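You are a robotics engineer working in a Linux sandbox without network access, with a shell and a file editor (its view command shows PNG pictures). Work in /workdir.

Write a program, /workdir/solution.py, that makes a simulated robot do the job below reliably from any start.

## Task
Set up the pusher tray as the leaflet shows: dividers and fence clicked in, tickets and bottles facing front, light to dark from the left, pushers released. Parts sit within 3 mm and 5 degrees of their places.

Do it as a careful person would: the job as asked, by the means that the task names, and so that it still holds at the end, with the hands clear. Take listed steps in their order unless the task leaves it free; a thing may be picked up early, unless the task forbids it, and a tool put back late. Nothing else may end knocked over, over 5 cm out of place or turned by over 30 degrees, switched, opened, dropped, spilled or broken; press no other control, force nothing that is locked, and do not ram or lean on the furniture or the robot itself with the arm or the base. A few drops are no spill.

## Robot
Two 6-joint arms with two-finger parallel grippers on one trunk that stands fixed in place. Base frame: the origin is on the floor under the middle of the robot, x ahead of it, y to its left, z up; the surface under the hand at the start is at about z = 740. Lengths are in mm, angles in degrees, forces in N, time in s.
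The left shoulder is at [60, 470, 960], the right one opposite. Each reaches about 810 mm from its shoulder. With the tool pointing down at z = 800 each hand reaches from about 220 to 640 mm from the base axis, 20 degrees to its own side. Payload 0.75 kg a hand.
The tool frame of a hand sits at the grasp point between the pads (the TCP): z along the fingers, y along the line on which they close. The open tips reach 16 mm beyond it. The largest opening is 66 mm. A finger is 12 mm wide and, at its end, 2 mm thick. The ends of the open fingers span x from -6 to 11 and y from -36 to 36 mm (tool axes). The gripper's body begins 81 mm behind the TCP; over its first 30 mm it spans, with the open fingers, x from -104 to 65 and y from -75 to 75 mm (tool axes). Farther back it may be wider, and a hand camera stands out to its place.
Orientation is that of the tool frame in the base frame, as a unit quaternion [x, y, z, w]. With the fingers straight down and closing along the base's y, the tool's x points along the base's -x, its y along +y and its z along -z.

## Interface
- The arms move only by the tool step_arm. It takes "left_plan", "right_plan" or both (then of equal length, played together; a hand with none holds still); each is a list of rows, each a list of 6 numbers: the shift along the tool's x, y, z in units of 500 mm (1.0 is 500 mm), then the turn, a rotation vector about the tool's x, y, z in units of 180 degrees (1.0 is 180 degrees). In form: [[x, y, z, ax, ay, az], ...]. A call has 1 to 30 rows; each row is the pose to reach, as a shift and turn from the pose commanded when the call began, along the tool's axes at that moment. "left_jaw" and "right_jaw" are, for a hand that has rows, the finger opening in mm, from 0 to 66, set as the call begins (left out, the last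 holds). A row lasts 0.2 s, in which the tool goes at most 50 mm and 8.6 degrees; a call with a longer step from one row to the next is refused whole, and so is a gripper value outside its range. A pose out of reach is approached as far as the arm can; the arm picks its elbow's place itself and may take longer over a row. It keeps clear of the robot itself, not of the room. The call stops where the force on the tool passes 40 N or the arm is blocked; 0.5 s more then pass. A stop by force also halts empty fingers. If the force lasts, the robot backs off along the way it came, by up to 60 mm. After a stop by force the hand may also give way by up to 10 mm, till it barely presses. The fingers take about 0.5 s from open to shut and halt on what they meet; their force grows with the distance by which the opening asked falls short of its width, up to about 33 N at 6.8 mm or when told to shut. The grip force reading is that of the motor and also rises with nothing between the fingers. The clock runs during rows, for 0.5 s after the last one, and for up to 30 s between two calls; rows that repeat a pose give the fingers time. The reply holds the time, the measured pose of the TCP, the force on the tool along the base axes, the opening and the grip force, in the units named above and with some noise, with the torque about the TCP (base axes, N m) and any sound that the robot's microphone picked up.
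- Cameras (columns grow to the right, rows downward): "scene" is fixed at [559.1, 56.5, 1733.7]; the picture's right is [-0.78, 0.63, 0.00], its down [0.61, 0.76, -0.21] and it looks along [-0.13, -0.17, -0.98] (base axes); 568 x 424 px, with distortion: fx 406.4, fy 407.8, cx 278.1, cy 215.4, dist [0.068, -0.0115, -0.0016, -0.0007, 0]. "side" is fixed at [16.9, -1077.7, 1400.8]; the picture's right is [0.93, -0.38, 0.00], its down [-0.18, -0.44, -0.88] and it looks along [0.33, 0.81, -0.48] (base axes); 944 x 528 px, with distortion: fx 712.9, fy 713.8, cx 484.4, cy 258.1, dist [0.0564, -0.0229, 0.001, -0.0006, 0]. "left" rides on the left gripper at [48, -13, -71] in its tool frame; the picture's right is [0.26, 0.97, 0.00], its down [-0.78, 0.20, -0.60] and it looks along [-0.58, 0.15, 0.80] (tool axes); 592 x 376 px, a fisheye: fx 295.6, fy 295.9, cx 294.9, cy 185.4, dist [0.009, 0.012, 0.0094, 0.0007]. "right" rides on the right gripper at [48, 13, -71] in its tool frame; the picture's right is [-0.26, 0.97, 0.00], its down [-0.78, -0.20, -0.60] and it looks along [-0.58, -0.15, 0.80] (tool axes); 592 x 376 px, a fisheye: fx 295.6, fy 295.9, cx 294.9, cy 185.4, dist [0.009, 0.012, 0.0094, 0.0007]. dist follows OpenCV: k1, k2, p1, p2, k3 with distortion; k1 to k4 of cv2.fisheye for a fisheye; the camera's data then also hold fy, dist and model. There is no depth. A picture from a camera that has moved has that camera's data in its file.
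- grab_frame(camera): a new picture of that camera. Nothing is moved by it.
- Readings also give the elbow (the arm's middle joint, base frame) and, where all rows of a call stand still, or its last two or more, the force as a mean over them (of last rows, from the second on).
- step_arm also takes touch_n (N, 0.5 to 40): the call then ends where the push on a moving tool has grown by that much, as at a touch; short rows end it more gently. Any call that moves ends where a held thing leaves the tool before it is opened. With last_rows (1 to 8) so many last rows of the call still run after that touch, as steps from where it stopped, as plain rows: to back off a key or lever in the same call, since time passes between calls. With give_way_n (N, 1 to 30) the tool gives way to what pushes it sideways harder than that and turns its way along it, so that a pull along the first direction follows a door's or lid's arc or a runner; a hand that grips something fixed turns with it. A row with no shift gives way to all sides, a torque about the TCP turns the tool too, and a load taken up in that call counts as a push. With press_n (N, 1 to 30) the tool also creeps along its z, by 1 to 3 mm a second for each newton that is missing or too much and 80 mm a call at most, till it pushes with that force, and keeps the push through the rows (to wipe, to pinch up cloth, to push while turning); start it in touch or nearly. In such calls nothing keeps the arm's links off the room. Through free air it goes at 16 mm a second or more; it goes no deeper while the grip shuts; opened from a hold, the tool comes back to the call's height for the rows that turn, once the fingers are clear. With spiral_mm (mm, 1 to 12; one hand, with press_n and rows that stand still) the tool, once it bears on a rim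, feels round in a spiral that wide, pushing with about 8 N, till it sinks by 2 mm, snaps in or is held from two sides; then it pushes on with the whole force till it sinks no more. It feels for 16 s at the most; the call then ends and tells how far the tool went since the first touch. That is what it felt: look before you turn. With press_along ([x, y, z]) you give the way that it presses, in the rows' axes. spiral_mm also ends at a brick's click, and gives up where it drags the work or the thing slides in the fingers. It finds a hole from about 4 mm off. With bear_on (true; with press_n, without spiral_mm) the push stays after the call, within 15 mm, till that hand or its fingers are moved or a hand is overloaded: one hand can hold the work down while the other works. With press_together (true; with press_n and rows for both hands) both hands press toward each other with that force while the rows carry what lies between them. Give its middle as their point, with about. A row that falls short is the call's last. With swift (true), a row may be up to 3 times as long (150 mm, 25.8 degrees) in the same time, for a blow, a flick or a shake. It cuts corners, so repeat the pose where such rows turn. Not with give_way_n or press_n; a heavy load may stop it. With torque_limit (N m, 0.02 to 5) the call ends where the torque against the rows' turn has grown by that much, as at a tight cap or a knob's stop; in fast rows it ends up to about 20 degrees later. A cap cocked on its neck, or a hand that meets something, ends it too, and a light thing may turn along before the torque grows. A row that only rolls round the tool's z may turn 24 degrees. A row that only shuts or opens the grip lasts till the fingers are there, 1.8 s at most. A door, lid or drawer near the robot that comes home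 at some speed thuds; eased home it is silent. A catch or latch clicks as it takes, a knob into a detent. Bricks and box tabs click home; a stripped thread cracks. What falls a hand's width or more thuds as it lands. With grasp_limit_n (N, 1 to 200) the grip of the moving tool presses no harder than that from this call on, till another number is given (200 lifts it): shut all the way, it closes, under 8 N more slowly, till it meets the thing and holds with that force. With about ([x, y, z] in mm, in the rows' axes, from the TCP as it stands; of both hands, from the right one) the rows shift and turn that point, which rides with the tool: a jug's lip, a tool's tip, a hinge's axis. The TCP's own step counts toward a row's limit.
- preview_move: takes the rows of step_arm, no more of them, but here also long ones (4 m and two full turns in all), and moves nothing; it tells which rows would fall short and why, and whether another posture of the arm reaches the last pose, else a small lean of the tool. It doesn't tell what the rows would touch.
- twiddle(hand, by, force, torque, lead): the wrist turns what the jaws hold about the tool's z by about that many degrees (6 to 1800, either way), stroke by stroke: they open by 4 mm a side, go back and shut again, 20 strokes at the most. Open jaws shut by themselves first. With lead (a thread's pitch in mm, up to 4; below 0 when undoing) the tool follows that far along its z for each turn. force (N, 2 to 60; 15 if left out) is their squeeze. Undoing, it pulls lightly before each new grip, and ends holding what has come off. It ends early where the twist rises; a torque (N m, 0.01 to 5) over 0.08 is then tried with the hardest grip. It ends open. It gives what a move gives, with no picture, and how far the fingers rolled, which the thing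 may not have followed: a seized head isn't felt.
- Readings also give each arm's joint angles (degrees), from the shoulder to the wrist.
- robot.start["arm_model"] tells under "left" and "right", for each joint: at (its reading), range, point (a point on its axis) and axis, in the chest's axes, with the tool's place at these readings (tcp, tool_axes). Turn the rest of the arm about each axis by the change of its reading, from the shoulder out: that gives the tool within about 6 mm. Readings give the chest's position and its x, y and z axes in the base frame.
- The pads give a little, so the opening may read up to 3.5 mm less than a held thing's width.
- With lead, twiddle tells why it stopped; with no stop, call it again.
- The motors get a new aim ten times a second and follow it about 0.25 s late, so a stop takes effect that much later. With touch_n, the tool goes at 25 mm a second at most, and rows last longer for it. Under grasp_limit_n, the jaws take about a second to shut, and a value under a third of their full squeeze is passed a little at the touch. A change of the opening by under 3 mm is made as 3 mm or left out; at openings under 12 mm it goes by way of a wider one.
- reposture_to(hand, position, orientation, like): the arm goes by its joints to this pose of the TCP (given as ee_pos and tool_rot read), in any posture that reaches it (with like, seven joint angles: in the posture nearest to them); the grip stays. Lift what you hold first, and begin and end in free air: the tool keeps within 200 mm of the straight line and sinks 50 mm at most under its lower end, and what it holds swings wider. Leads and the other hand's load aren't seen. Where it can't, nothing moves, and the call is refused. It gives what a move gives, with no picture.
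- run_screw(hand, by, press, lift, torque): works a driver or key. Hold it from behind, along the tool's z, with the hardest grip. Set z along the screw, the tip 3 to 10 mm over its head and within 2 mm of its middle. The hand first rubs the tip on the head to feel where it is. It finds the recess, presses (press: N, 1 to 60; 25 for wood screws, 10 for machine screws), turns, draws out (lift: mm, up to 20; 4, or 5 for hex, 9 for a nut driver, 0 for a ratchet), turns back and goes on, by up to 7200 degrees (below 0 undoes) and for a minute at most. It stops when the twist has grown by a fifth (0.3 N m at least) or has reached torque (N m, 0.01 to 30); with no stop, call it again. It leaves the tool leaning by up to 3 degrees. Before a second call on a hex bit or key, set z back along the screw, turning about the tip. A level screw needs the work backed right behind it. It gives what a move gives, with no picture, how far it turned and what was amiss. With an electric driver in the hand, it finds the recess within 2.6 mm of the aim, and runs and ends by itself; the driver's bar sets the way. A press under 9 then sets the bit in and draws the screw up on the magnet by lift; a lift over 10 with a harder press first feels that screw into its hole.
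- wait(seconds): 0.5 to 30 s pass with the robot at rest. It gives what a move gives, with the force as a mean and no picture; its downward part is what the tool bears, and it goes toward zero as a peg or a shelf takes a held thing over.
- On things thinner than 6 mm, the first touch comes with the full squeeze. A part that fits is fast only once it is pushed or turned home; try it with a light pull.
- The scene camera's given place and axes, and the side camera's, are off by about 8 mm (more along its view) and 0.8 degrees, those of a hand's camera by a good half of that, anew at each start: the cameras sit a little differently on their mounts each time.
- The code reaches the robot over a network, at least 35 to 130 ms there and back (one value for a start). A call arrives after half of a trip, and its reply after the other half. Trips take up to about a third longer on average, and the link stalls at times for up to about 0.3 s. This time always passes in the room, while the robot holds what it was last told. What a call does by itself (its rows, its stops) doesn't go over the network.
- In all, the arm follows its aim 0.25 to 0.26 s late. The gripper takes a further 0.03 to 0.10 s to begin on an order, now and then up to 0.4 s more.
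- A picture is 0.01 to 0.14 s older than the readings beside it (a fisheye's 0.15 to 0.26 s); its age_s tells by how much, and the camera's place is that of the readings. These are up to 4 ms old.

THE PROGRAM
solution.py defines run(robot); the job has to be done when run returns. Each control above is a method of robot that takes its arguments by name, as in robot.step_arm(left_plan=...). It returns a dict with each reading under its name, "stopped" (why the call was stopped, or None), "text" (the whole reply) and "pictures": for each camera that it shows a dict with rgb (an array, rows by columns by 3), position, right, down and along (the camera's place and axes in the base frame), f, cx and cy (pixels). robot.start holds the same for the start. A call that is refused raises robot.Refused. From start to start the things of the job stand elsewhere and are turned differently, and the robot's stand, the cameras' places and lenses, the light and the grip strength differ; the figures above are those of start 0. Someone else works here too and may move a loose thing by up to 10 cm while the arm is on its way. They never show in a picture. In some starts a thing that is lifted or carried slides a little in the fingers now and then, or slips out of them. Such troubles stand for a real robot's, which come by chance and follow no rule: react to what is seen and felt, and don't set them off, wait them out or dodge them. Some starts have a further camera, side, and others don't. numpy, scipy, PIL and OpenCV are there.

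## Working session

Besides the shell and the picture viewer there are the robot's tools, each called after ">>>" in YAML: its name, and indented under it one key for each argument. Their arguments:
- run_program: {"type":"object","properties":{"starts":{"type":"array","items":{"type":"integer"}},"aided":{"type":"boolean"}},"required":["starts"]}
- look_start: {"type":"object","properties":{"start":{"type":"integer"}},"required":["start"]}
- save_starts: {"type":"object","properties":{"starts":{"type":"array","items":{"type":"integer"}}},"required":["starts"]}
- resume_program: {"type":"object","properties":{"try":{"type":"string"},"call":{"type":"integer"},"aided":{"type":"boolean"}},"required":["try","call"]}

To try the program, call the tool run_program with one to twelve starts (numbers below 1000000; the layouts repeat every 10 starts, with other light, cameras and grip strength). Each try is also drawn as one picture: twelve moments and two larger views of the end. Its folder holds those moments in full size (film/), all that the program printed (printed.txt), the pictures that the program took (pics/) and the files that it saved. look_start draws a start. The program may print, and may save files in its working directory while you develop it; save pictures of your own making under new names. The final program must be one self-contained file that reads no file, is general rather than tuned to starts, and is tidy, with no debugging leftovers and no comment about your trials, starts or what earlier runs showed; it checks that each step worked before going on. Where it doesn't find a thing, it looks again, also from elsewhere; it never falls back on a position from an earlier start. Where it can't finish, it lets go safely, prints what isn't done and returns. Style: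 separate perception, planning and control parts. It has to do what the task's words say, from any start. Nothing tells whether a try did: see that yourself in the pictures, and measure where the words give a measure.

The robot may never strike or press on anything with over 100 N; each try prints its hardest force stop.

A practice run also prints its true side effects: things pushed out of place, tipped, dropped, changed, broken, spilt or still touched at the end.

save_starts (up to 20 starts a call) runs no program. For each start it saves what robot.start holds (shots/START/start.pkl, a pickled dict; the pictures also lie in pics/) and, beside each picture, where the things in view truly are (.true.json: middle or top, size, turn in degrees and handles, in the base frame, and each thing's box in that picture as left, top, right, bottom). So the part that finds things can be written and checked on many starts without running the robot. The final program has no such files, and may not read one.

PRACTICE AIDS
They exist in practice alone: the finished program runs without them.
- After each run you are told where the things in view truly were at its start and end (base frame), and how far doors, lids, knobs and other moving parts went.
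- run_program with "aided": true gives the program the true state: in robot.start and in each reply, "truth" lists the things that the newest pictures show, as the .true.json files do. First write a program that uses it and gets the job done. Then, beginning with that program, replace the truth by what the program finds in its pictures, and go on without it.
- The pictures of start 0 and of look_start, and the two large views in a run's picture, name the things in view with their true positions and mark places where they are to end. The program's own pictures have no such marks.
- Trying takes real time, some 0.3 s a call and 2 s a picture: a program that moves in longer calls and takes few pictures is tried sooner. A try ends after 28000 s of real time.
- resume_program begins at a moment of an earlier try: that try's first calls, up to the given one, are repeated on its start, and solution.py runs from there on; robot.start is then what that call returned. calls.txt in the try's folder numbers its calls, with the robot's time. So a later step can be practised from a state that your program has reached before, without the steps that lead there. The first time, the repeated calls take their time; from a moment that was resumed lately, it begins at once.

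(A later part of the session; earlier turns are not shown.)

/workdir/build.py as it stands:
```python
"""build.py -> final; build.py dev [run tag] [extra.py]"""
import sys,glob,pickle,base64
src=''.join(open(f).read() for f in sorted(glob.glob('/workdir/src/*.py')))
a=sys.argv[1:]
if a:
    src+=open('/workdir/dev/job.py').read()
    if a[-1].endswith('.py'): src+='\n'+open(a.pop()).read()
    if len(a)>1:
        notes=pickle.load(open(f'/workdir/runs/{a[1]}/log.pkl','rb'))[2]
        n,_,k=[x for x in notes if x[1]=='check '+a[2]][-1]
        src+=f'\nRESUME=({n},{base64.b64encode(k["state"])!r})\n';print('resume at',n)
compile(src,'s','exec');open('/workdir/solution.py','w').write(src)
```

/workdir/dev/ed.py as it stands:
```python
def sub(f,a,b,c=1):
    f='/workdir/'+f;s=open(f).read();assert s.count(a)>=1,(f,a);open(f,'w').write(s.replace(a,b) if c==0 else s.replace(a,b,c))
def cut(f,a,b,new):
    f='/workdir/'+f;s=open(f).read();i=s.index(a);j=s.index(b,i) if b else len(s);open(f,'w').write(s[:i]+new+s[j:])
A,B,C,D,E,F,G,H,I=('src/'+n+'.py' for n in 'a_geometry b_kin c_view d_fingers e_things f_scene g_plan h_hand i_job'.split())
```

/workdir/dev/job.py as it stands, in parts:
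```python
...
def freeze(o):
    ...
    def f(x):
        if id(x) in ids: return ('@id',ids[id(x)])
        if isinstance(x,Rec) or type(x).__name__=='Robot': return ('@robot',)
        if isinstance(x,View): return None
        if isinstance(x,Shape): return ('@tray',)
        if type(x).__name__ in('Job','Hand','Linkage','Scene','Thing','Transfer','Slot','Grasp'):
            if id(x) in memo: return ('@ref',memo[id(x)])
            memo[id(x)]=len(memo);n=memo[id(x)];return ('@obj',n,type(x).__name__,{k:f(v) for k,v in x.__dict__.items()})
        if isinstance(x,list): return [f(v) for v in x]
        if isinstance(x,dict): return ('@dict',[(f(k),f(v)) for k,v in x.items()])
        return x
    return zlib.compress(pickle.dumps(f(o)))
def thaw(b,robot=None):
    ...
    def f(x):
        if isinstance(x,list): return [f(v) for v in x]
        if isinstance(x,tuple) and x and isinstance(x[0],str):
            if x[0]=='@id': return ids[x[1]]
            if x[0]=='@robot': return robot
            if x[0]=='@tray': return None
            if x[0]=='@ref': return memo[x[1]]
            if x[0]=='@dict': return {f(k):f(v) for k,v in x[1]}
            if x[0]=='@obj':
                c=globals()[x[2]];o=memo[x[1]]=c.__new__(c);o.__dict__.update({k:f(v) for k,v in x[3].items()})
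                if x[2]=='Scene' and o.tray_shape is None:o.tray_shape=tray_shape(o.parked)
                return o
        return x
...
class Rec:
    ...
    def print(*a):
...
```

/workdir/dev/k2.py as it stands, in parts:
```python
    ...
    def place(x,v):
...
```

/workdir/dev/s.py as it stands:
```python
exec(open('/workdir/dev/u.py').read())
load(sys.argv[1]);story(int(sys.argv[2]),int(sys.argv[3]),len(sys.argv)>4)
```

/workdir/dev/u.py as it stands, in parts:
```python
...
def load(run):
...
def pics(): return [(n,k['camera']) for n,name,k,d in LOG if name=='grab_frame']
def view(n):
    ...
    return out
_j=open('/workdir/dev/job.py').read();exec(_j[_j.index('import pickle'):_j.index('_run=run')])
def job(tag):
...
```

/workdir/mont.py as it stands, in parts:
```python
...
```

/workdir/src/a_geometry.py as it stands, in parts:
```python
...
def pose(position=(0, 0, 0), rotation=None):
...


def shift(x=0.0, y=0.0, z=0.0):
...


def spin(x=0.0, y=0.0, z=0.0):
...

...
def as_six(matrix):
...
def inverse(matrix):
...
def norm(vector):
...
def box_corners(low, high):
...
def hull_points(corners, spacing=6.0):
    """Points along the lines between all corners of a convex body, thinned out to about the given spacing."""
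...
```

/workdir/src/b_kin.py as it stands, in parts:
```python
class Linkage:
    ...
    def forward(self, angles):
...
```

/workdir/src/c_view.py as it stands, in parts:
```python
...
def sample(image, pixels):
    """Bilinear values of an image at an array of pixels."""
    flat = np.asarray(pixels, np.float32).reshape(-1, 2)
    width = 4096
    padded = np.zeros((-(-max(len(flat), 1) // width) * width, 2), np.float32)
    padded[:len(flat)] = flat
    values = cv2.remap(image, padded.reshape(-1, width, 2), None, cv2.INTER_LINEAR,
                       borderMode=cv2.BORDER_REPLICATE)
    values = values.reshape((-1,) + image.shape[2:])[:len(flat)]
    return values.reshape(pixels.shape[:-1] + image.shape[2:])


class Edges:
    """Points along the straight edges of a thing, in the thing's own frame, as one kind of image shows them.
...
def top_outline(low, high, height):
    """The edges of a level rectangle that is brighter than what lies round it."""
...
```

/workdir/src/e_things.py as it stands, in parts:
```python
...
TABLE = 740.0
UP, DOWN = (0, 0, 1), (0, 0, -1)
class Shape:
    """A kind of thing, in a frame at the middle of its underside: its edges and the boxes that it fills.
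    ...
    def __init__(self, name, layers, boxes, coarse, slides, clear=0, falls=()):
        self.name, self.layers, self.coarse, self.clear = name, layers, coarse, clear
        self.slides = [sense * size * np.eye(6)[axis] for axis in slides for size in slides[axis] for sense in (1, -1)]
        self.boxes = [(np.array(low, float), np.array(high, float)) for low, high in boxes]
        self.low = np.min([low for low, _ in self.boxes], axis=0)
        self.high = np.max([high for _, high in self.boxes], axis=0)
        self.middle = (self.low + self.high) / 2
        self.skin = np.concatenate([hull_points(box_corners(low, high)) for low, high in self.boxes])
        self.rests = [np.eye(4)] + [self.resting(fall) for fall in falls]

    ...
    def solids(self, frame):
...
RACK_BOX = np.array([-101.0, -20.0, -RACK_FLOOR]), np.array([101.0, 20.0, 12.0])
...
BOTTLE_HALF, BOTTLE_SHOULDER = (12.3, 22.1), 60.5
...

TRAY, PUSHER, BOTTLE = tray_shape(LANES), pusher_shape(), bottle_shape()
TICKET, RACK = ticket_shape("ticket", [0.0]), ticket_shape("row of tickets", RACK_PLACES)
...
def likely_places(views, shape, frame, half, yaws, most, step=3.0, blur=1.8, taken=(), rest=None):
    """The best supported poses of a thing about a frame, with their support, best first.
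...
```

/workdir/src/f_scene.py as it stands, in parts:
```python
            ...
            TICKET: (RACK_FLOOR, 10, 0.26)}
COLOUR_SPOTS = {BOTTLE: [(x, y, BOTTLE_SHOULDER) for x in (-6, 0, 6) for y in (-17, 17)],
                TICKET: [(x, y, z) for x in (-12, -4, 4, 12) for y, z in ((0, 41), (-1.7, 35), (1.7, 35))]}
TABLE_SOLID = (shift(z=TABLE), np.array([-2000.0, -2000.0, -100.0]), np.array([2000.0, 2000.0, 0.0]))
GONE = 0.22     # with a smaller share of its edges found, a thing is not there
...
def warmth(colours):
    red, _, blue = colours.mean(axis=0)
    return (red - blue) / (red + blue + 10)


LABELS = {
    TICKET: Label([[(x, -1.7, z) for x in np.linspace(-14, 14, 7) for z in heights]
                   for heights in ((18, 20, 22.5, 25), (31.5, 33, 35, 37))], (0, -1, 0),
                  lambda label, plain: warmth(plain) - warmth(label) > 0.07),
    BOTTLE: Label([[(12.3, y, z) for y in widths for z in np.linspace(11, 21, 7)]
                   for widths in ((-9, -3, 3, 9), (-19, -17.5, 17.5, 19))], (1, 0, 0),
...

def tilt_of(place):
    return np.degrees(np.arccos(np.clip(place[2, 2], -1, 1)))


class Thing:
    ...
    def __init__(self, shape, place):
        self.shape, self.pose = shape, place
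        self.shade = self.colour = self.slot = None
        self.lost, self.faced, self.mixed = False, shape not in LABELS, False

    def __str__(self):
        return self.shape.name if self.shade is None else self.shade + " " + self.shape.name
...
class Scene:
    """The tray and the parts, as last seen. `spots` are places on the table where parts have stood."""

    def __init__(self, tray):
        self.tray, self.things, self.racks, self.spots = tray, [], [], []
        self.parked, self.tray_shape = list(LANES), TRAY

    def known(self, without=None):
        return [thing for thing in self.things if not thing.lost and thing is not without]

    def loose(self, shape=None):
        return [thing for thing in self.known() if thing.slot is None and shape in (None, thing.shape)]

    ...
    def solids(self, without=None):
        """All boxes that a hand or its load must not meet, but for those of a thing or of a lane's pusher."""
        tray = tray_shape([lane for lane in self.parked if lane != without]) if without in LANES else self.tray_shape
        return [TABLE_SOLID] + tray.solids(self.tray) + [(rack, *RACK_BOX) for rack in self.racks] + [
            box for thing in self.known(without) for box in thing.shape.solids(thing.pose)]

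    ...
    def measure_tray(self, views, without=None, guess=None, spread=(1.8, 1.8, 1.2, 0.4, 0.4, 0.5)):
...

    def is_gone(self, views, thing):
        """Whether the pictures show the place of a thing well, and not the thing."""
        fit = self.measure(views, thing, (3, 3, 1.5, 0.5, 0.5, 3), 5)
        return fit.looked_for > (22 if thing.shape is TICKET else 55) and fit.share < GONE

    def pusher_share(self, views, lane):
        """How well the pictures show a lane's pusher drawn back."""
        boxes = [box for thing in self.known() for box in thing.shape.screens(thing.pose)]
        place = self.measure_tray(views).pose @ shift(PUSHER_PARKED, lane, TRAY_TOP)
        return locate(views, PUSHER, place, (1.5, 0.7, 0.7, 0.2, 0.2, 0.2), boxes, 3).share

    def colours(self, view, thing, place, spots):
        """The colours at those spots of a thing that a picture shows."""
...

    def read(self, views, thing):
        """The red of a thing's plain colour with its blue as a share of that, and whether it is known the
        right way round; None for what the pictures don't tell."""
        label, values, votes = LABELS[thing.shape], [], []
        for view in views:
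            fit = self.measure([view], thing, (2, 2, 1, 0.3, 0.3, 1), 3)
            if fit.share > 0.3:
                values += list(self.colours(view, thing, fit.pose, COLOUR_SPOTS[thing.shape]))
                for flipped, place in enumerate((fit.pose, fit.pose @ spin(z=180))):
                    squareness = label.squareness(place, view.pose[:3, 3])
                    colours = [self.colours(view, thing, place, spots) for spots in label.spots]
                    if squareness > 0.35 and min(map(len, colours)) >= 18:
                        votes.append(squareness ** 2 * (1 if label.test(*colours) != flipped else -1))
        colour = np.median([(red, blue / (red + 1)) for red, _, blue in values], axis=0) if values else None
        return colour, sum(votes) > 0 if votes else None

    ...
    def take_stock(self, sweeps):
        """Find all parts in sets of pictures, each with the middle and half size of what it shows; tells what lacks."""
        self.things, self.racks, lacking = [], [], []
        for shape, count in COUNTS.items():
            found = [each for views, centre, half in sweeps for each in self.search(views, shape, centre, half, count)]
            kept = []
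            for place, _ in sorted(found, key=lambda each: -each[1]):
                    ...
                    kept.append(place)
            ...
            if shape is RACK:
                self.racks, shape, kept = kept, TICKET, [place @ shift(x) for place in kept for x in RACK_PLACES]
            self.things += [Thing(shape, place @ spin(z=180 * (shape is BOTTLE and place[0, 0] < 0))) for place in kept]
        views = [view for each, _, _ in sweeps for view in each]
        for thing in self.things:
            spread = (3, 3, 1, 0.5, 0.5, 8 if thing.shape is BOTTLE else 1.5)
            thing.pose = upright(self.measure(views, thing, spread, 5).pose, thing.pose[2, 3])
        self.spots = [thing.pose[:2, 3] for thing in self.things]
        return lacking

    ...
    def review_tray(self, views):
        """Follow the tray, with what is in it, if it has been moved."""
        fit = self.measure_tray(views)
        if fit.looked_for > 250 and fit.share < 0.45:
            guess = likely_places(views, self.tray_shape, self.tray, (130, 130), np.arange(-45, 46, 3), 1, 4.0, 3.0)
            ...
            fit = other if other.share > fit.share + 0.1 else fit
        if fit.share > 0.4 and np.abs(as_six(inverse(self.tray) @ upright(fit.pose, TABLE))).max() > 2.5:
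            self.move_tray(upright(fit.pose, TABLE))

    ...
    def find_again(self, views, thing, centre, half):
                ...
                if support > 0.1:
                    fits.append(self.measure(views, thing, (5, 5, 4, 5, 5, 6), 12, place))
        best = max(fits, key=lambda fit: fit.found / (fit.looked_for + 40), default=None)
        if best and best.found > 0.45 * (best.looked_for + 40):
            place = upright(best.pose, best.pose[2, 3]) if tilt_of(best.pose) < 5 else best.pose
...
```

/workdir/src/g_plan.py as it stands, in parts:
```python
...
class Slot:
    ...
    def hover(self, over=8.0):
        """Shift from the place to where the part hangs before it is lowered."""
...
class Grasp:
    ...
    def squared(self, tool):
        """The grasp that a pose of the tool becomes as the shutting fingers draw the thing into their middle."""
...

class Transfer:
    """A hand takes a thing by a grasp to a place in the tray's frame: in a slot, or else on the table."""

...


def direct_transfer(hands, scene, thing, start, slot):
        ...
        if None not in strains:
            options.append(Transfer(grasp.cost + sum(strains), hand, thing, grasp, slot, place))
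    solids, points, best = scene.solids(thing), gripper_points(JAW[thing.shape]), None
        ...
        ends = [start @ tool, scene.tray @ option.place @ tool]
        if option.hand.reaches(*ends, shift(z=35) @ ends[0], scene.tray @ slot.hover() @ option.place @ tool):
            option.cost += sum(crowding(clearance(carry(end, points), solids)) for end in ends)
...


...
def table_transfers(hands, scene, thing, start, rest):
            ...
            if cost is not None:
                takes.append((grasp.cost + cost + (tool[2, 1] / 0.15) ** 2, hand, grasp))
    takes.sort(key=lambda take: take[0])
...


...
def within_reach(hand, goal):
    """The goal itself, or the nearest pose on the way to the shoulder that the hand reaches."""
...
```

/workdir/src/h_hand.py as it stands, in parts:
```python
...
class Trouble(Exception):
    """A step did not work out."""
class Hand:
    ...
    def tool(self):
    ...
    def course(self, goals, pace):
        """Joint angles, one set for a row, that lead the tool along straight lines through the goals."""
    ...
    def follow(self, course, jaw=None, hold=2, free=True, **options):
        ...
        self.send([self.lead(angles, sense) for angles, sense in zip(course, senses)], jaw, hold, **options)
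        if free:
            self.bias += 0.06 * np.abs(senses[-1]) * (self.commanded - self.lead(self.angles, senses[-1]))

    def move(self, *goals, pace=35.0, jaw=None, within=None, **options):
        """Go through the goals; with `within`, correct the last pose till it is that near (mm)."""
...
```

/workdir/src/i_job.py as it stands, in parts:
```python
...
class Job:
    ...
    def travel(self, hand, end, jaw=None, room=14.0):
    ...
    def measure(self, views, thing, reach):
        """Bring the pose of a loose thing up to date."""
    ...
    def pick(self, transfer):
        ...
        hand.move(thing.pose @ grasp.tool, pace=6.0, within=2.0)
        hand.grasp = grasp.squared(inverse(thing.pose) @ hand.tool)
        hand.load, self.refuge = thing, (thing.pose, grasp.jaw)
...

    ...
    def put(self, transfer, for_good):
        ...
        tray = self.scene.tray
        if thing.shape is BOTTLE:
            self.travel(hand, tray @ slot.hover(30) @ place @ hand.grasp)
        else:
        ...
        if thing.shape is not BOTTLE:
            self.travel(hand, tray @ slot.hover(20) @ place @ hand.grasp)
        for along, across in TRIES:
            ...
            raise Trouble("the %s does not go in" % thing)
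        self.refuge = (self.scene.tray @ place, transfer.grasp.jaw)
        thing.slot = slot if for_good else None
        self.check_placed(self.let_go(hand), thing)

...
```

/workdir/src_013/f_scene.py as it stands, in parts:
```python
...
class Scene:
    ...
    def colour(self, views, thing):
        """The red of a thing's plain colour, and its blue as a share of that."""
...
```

```bash
cd /workdir && PYTHONPATH=dev python3 - <<'X'
from ed import *
sub(E,'''TRAY, PUSHER, BOTTLE =''','''# The leaflet's board leans back on its easel; its x runs up the board from the middle of its lower edge.
BOARD_LEAN = shift(z=4) @ spin(y=-61)
BOARD = Shape("leaflet", [Edges("pale", top_outline((0, -210), (300, 210), 0), 12.0)],
              [((0, -210, -150), (300, 210, 0))], 25.0, {})
TRAY, PUSHER, BOTTLE =''')
sub(E,'''np.concatenate([hull_points(box_corners(low, high)) for low, high in self.boxes])''','''np.concatenate([hull_points(box_corners(low, high), max(6.0, norm(high - low) / 30))
                                    for low, high in self.boxes])''')
cut(F,'COLOUR_SPOTS = {','TABLE_SOLID','''# Points of plain colour, each with the normal of its face.
COLOUR_SPOTS = {
    BOTTLE: np.array([[(x, y, BOTTLE_SHOULDER), UP] for x in (-6, 0, 6) for y in (-17, 17)] +
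                     [[(side * x, side * y, z), (side * (x > 6), side * (x < 6), 0)] for side in (1, -1)
                      for x, y in ((12.3, 18), (12.3, -18), (-4, 22.1), (4, 22.1)) for z in (10, 23, 36, 50)], float),
    TICKET: np.array([[(x, y, z), (0, y / 1.7, 1)] for x in (-12, -4, 4, 12)
                      for y, z in ((0, 41), (-1.7, 35), (1.7, 35))], float)}
''')
sub(F,'''    red, _, blue = colours.mean(axis=0)
    return (red - blue) / (red + blue + 10)''','''    red, _, blue = colours.T
    return (red - blue) / (red + blue + 10)''')
sub(F,'warmth(plain) - warmth(label) > 0.07','warmth(plain).mean() - warmth(label).mean() > 0.07')
sub(F,'self.tray, self.things, self.racks, self.spots = tray, [], [], []','self.tray, self.things, self.fixtures, self.spots = tray, [], [], []')
sub(F,'"""The tray and the parts, as last seen. `spots` are places on the table where parts have stood."""','''"""The tray and the parts, as last seen.

    `fixtures` are the boxes of the easel and the tickets' rack; `spots` are places where parts have stood.
    """''')
sub(F,'[(rack, *RACK_BOX) for rack in self.racks]','self.fixtures')
sub(F,'''        self.things, self.racks, lacking = [], [], []
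''','''        views = [view for each, _, _ in sweeps for view in each]
        board, support = likely_places(views, BOARD, shift(620, -50, TABLE), (150, 220), np.arange(-16, 17, 2), 1,
                                       5.0, 3.0, rest=BOARD_LEAN)[0]
        self.things, self.fixtures, lacking = [], BOARD.solids(board) if support > 0.25 else [], []
''')
sub(F,'''                self.racks, shape, kept = kept, TICKET,''','''                self.fixtures += [(place, *RACK_BOX) for place in kept]
                shape, kept = TICKET,''')
sub(F,'''        views = [view for each, _, _ in sweeps for view in each]
        for thing in self.things:''','''        for thing in self.things:''')
cut(F,'    def is_gone(','    def pusher_share','''    def is_gone(self, views, thing):
        """Whether pictures from near by show the place of a thing well, and not the thing."""
        views = near_views(views, thing.middle)
        fit = self.measure(views, thing, (3, 3, 1.5, 0.5, 0.5, 3), 5)
        if fit.looked_for < (22 if thing.shape is TICKET else 55) or fit.share > GONE:
            return False
        return thing.shape is not BOTTLE or self.warm_share(views, thing, thing.pose) < 0.4

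''')
sub(F,'''    def read(self, views, thing):''','''    def plain_colours(self, view, thing, place):
        """The colours that a picture shows of a thing's plain faces that are lit from above."""
        spots, normals = COLOUR_SPOTS[thing.shape].transpose(1, 0, 2)
        return self.colours(view, thing, place, spots[normals @ place[2, :3] > 0.6])

    def warm_share(self, views, thing, place):
        """The share of a thing's plain faces that have the warm colour of one of the shades."""
        warm = [value > 0.04 for view in views for value in warmth(self.plain_colours(view, thing, place))]
        return np.mean(warm) if warm else 0.5

    def read(self, views, thing):''')
sub(F,'values += list(self.colours(view, thing, fit.pose, COLOUR_SPOTS[thing.shape]))','values += list(self.plain_colours(view, thing, fit.pose))')
sub(F,'def tilt_of(','''def near_views(views, point):
    return [view for view in views if norm(view.pose[:3, 3] - point) < 340]


def tilt_of(''')
sub(F,'''        fit = self.measure_tray(views)
        if fit.looked_for > 250''','''        views = near_views(views, self.tray[:3, 3])
        fit = self.measure_tray(views)
        if fit.looked_for > 250''')
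sub(F,'.max() > 2.5:','.max() > 3.5:')
sub(F,'''                    fits.append(self.measure(views, thing, (5, 5, 4, 5, 5, 6), 12, place))
''','''                    fits.append(self.measure(views, thing, (5, 5, 4, 5, 5, 6), 12, place))
        fits = [fit for fit in fits if shape is not BOTTLE or self.warm_share(views, thing, fit.pose) > 0.7]
''')
sub(F,'''        self.lost, self.faced, self.mixed = False, shape not in LABELS, False
''','''        self.lost, self.faced, self.mixed = False, shape not in LABELS, False
        self.tried = []         # the hands and grasps that have not brought it to its place
''')
sub(C,'''    flat = np.asarray(pixels, np.float32).reshape(-1, 2)
    width = 4096''','''    flat = np.asarray(pixels, np.float32).reshape(-1, 2)
    width = 512''')
sub(G,'class Transfer:','''def staleness(thing, hand, grasp):
    """A cost for trying again what has failed."""
    return 2.5 * sum(hand is other and norm(as_six(inverse(grasp.tool) @ tool)) < 9 for other, tool in thing.tried)


class Transfer:''')
sub(G,'Transfer(grasp.cost + sum(strains), hand','Transfer(grasp.cost + sum(strains) + staleness(thing, hand, grasp), hand')
sub(G,'''takes.append((grasp.cost + cost + (tool[2, 1] / 0.15) ** 2, hand, grasp))''','''takes.append((grasp.cost + cost + (tool[2, 1] / 0.15) ** 2 + staleness(thing, hand, grasp), hand, grasp))''')
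sub(G,'''shift(z=35) @ ends[0], scene.tray @ slot.hover() @ option.place @ tool):''','''shift(z=35) @ ends[0], scene.tray @ slot.hover(20) @ option.place @ tool):''')
sub(I,'''        if thing.shape is BOTTLE:
            self.travel(hand, tray @ slot.hover(30) @ place @ hand.grasp)''','''        if thing.shape is BOTTLE:
            self.travel(hand, within_reach(hand, tray @ slot.hover(30) @ place @ hand.grasp))''')
sub(I,'self.travel(hand, tray @ slot.hover(20) @ place @ hand.grasp)','self.travel(hand, within_reach(hand, tray @ slot.hover(20) @ place @ hand.grasp))')
sub(I,'''        hand.grasp = grasp.squared(''','''        thing.tried.append((hand, grasp.tool))
        hand.grasp = grasp.squared(''')
sub(I,'''        self.refuge = (self.scene.tray @ place, transfer.grasp.jaw)
        thing.slot''','''        self.refuge, thing.tried = (self.scene.tray @ place, transfer.grasp.jaw), []
        thing.slot''')
sub(H,'''        if free:
            self.bias''','''        if free:
            if norm((self.tool - self.links.forward(course[-1]))[:3, 3]) > 12:
                raise Trouble("the %s hand is held back" % self.side)
            self.bias''')
sub('dev/job.py',"        if isinstance(x,list): return [f(v) for v in x]\n        if isinstance(x,dict)","        if isinstance(x,list): return [f(v) for v in x]\n        if isinstance(x,tuple): return ('@tuple',[f(v) for v in x])\n        if isinstance(x,dict)")
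sub('dev/job.py',"            if x[0]=='@id'","            if x[0]=='@tuple': return tuple(f(v) for v in x[1])\n            if x[0]=='@id'")
X
cat > dev/h6.py <<'E'
exec(open('/workdir/dev/u.py').read())
for r in ('014_start45','014_start49','014_start48'):
    load(r);m=[norm((d['tool']-d['goal'])[:3,3]) for n,name,k,d in LOG if 'goal' in d and 'tool' in d];print(np.round(sorted(m)[-6:],1),[n for n,name,k,d in LOG if 'goal' in d and 'tool' in d and norm((d['tool']-d['goal'])[:3,3])>7])
    if '48' in r: continue
    S=job('inspect').scene;S.fixtures=[];n0=[n for n,t,k in NOTES if t=='check inspect'][0];V=[view(n) for n,c in pics() if n>n0]
    for t in S.things:
        f=S.measure(near_views(V,t.middle),t,(3,3,1.5,.5,.5,3),5);print(t.slot.name,'%.2f/%d'%(f.share,f.looked_for),f.x.round(1),'%.2f'%S.warm_share(V,t,t.pose) if t.shape is BOTTLE else '')
    print([(k['share'],k['n']) for n,t,k in NOTES if t=='fit' and k['shape']=='pusher'],[k['thing'] for n,t,k in NOTES if t=='identify'])
E
python3 dev/h6.py
```

```text
[4.3 4.5 4.6 4.7 4.9 5.3] []
fence 0.83/346 [ 0.5  0.8 -0.1  0.1  0.  -0.1] 
ivory bottle 2 0.52/164 [ 1.2 -0.2  0.4  0.1  0.  -0.2] 1.00
tan bottle 3 0.79/151 [ 1.  -0.8  0.7  0.1 -0.1 -0. ] 1.00
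ivory bottle 3 0.88/124 [ 1.2  0.5  0.6  0.1 -0.  -0.1] 1.00
tan bottle 2 0.55/207 [ 0.9  0.1  0.3 -0.   0.1  0.4] 1.00
tan bottle 1 0.52/287 [ 1.1 -0.9  0.9 -0.2 -0.1  0.8] 1.00
cocoa bottle 1 0.39/398 [ 0.8 -0.9  0.7  0.   0.   0.2] 1.00
cocoa bottle 2 0.40/272 [ 0.8 -2.   0.5  0.1 -0.  -0.6] 1.00
cocoa bottle 3 0.70/219 [ 0.6 -1.7  0.6  0.   0.1  0.2] 1.00
ivory bottle 1 0.45/247 [ 1.5 -0.3  1.2 -0.  -0.2  2.2] 1.00
divider 4 0.77/214 [ 0.3 -0.2 -0.5  0.1  0.1  0.1] 
divider 3 0.83/205 [ 0.1  0.3 -0.5 -0.1 -0.  -0.2] 
divider 2 0.93/153 [-0.8  0.  -1.  -0.1 -0.1 -0.3] 
divider 1 1.00/106 [-1.   0.2 -0.7 -0.  -0.1  0. ] 
cocoa ticket 0.90/104 [ 0.8  0.4  0.6  0.  -0.  -0.1] 
ivory ticket 0.95/143 [ 0.1  1.   1.1 -0.   0.   0.3] 
tan ticket 0.92/167 [1.1 0.6 0.8 0.  0.1 0.2] 
[(0.15384615384615385, 65), (0.19402985074626866, 67), (0.04477611940298507, 67)] ['tan ticket', 'cocoa bottle', 'cocoa bottle', 'cocoa bottle']
[3.9 4.  4.1 4.3 5.  5.1] []
fence 0.84/214 [ 1.   0.4  0.3  0.2 -0.1  0.1] 
tan bottle 3 0.48/236 [ 0.5 -0.4  0.3  0.2  0.   1.1] 1.00
ivory bottle 3 0.61/155 [0.5 0.1 0.4 0.  0.  0.1] 0.75
ivory bottle 2 0.59/146 [ 0.4  1.3  0.5 -0.   0.  -0.6] 0.67
tan bottle 2 0.35/230 [ 0.4  0.8  0.6 -0.1  0.  -0.7] 1.00
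cocoa bottle 2 0.37/277 [ 0.6 -1.   0.4  0.3  0.1 -0.1] 1.00
ivory bottle 1 0.65/166 [ 0.7 -0.7  0.8 -0.1 -0.  -1.3] 1.00
cocoa bottle 3 0.50/320 [ 0.5 -1.2  0.4  0.5  0.1  0.1] 1.00
tan bottle 1 0.45/256 [ 0.8 -0.5  1.  -0.1 -0.1 -1.5] 1.00
cocoa bottle 1 0.54/290 [ 1.1 -0.   0.6  0.2 -0.2  0.8] 1.00
divider 2 0.88/169 [-0.4 -0.2 -0.8  0.1 -0.1 -0.4] 
divider 1 0.94/111 [-0.1 -0.1 -0.6 -0.   0.  -0. ] 
divider 3 0.86/202 [-0.2  0.  -0.5 -0.1 -0.1 -0.2] 
divider 4 0.73/217 [-0.1  0.2 -0.6  0.2 -0.   0.1] 
cocoa ticket 0.83/69 [0.8 0.5 0.4 0.  0.  0.1] 
ivory ticket 0.95/129 [ 0.5  0.4  1.   0.   0.  -0.1] 
tan ticket 0.96/126 [-0.2  0.6  0.8  0.   0.   0.1] 
[(0.208955223880597, 67), (0.0, 67), (0.1044776119402985, 67)] ['tan ticket', 'ivory bottle', 'tan bottle', 'cocoa bottle', 'cocoa bottle', 'cocoa bottle']
[31.4 31.9 46.3 46.6 47.1 49.5] [107, 340, 674, 676, 678, 722, 724, 726]
```

```bash
cd /workdir && PYTHONPATH=dev python3 - <<'X'
from ed import *
sub(F,'''        warm = [value > 0.04 for view in views for value in warmth(self.plain_colours(view, thing, place))]
''','''        warm = [warmth(colour) > 0.04 for view in views for colour in self.plain_colours(view, thing, place)
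                if colour.min() < 235]
''')
X
python3 dev/s.py 014_start48 104 110 m | cut -c1-130; python3 dev/s.py 014_start48 336 346 m | cut -c1-130; python3 build.py dev
```

```text
104 ['grip', 'pick'] 377.3 -6.0 862.9  F -1.2 -4.2 1.8 w 34.0  
105 ['follow', 'move'] 472.8 -20.1 825.4 miss 1.1 -1.7 3.2 F -8.5 -13.3 1.7 w 34.0  
106    divider measure 0.74/176 | d -0.2 -0.1 -0.2 -0.0 0.1 0.1 | err 
107 ['follow', 'move'] 474.5 -15.6 816.4 miss 2.7 2.7 6.5 F 1.8 1.5 3.4 w 16.0  
108 ['follow', 'move'] 472.6 -19.3 787.7 miss 0.7 -0.9 -0.2 F -0.3 -1.5 3.0 w 16.0  
109 ['grip', 'pick'] 472.5 -18.8 787.6  F 0.4 -0.7 3.3 w 1.9  
110 ['follow', 'move'] 472.6 -18.5 814.5 miss 0.1 0.3 1.9 F 1.1 1.8 -5.6 w 1.9  
336 ['follow', 'move'] 358.1 20.1 823.9 miss 0.5 1.0 2.6 F 1.6 -1.6 2.9 w 2.7  
337 ['follow', 'move'] 358.0 20.5 813.1 miss 0.4 1.4 0.8 F 0.3 0.7 3.0 w 2.7  
338    ticket look_at_load 0.81/16 | d 0.1 0.0 0.1 0.0 0.0 0.0 | err 0.3 0.4 1.2 -0.1 0.2 0.2
338    tray measure_tray 0.79/344 | d 0.4 -0.4 -0.8 -0.3 -0.0 0.1 | err 0.4 -0.4 -0.8 -0.3 -0.0 0.1
339 ['follow', 'move'] 358.5 19.3 805.3 miss 1.1 0.1 0.6 F 0.8 -2.3 2.9 w 2.7  
340 ['follow', 'move'] 358.8 18.9 801.3 miss 1.3 -0.2 8.6 F -0.9 1.7 12.8 w 2.7  
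340 PRINT retry ivory ticket
341 ['follow', 'move'] 358.7 18.1 816.6 miss -0.1 -0.8 -0.1 F -0.3 0.4 -5.2 w 2.7  
342 ['follow', 'move'] 358.0 20.2 810.3 miss 0.5 0.9 -1.4 F -1.8 3.2 2.1 w 2.7  
343    ticket look_at_load 0.81/16 | d -0.1 0.0 0.1 0.0 0.1 -0.0 | err -0.2 0.4 1.6 0.1 -0.0 0.1
343    tray measure_tray 0.78/374 | d 0.1 -0.5 -1.1 -0.4 -0.0 -0.0 | err 0.1 -0.5 -1.1 -0.4 -0.0 -0.0
344 ['follow', 'move'] 358.5 19.8 803.9 miss 1.1 0.3 -0.3 F 1.3 -1.5 3.3 w 2.7  
345 ['follow', 'move'] 358.1 19.5 792.7 miss 0.8 0.1 0.5 F 0.8 -1.1 3.4 w 2.7  
346 ['follow', 'move'] 358.3 19.6 791.8 miss 1.0 0.3 3.1 F 0.7 -0.9 7.2 w 2.7  
```

```bash
cd /workdir && sed -i 's/\[:3, 3\]) > 12:/[:3, 3]) > 15:/' src/h_hand.py && python3 build.py dev
```

```text
(no output)
```

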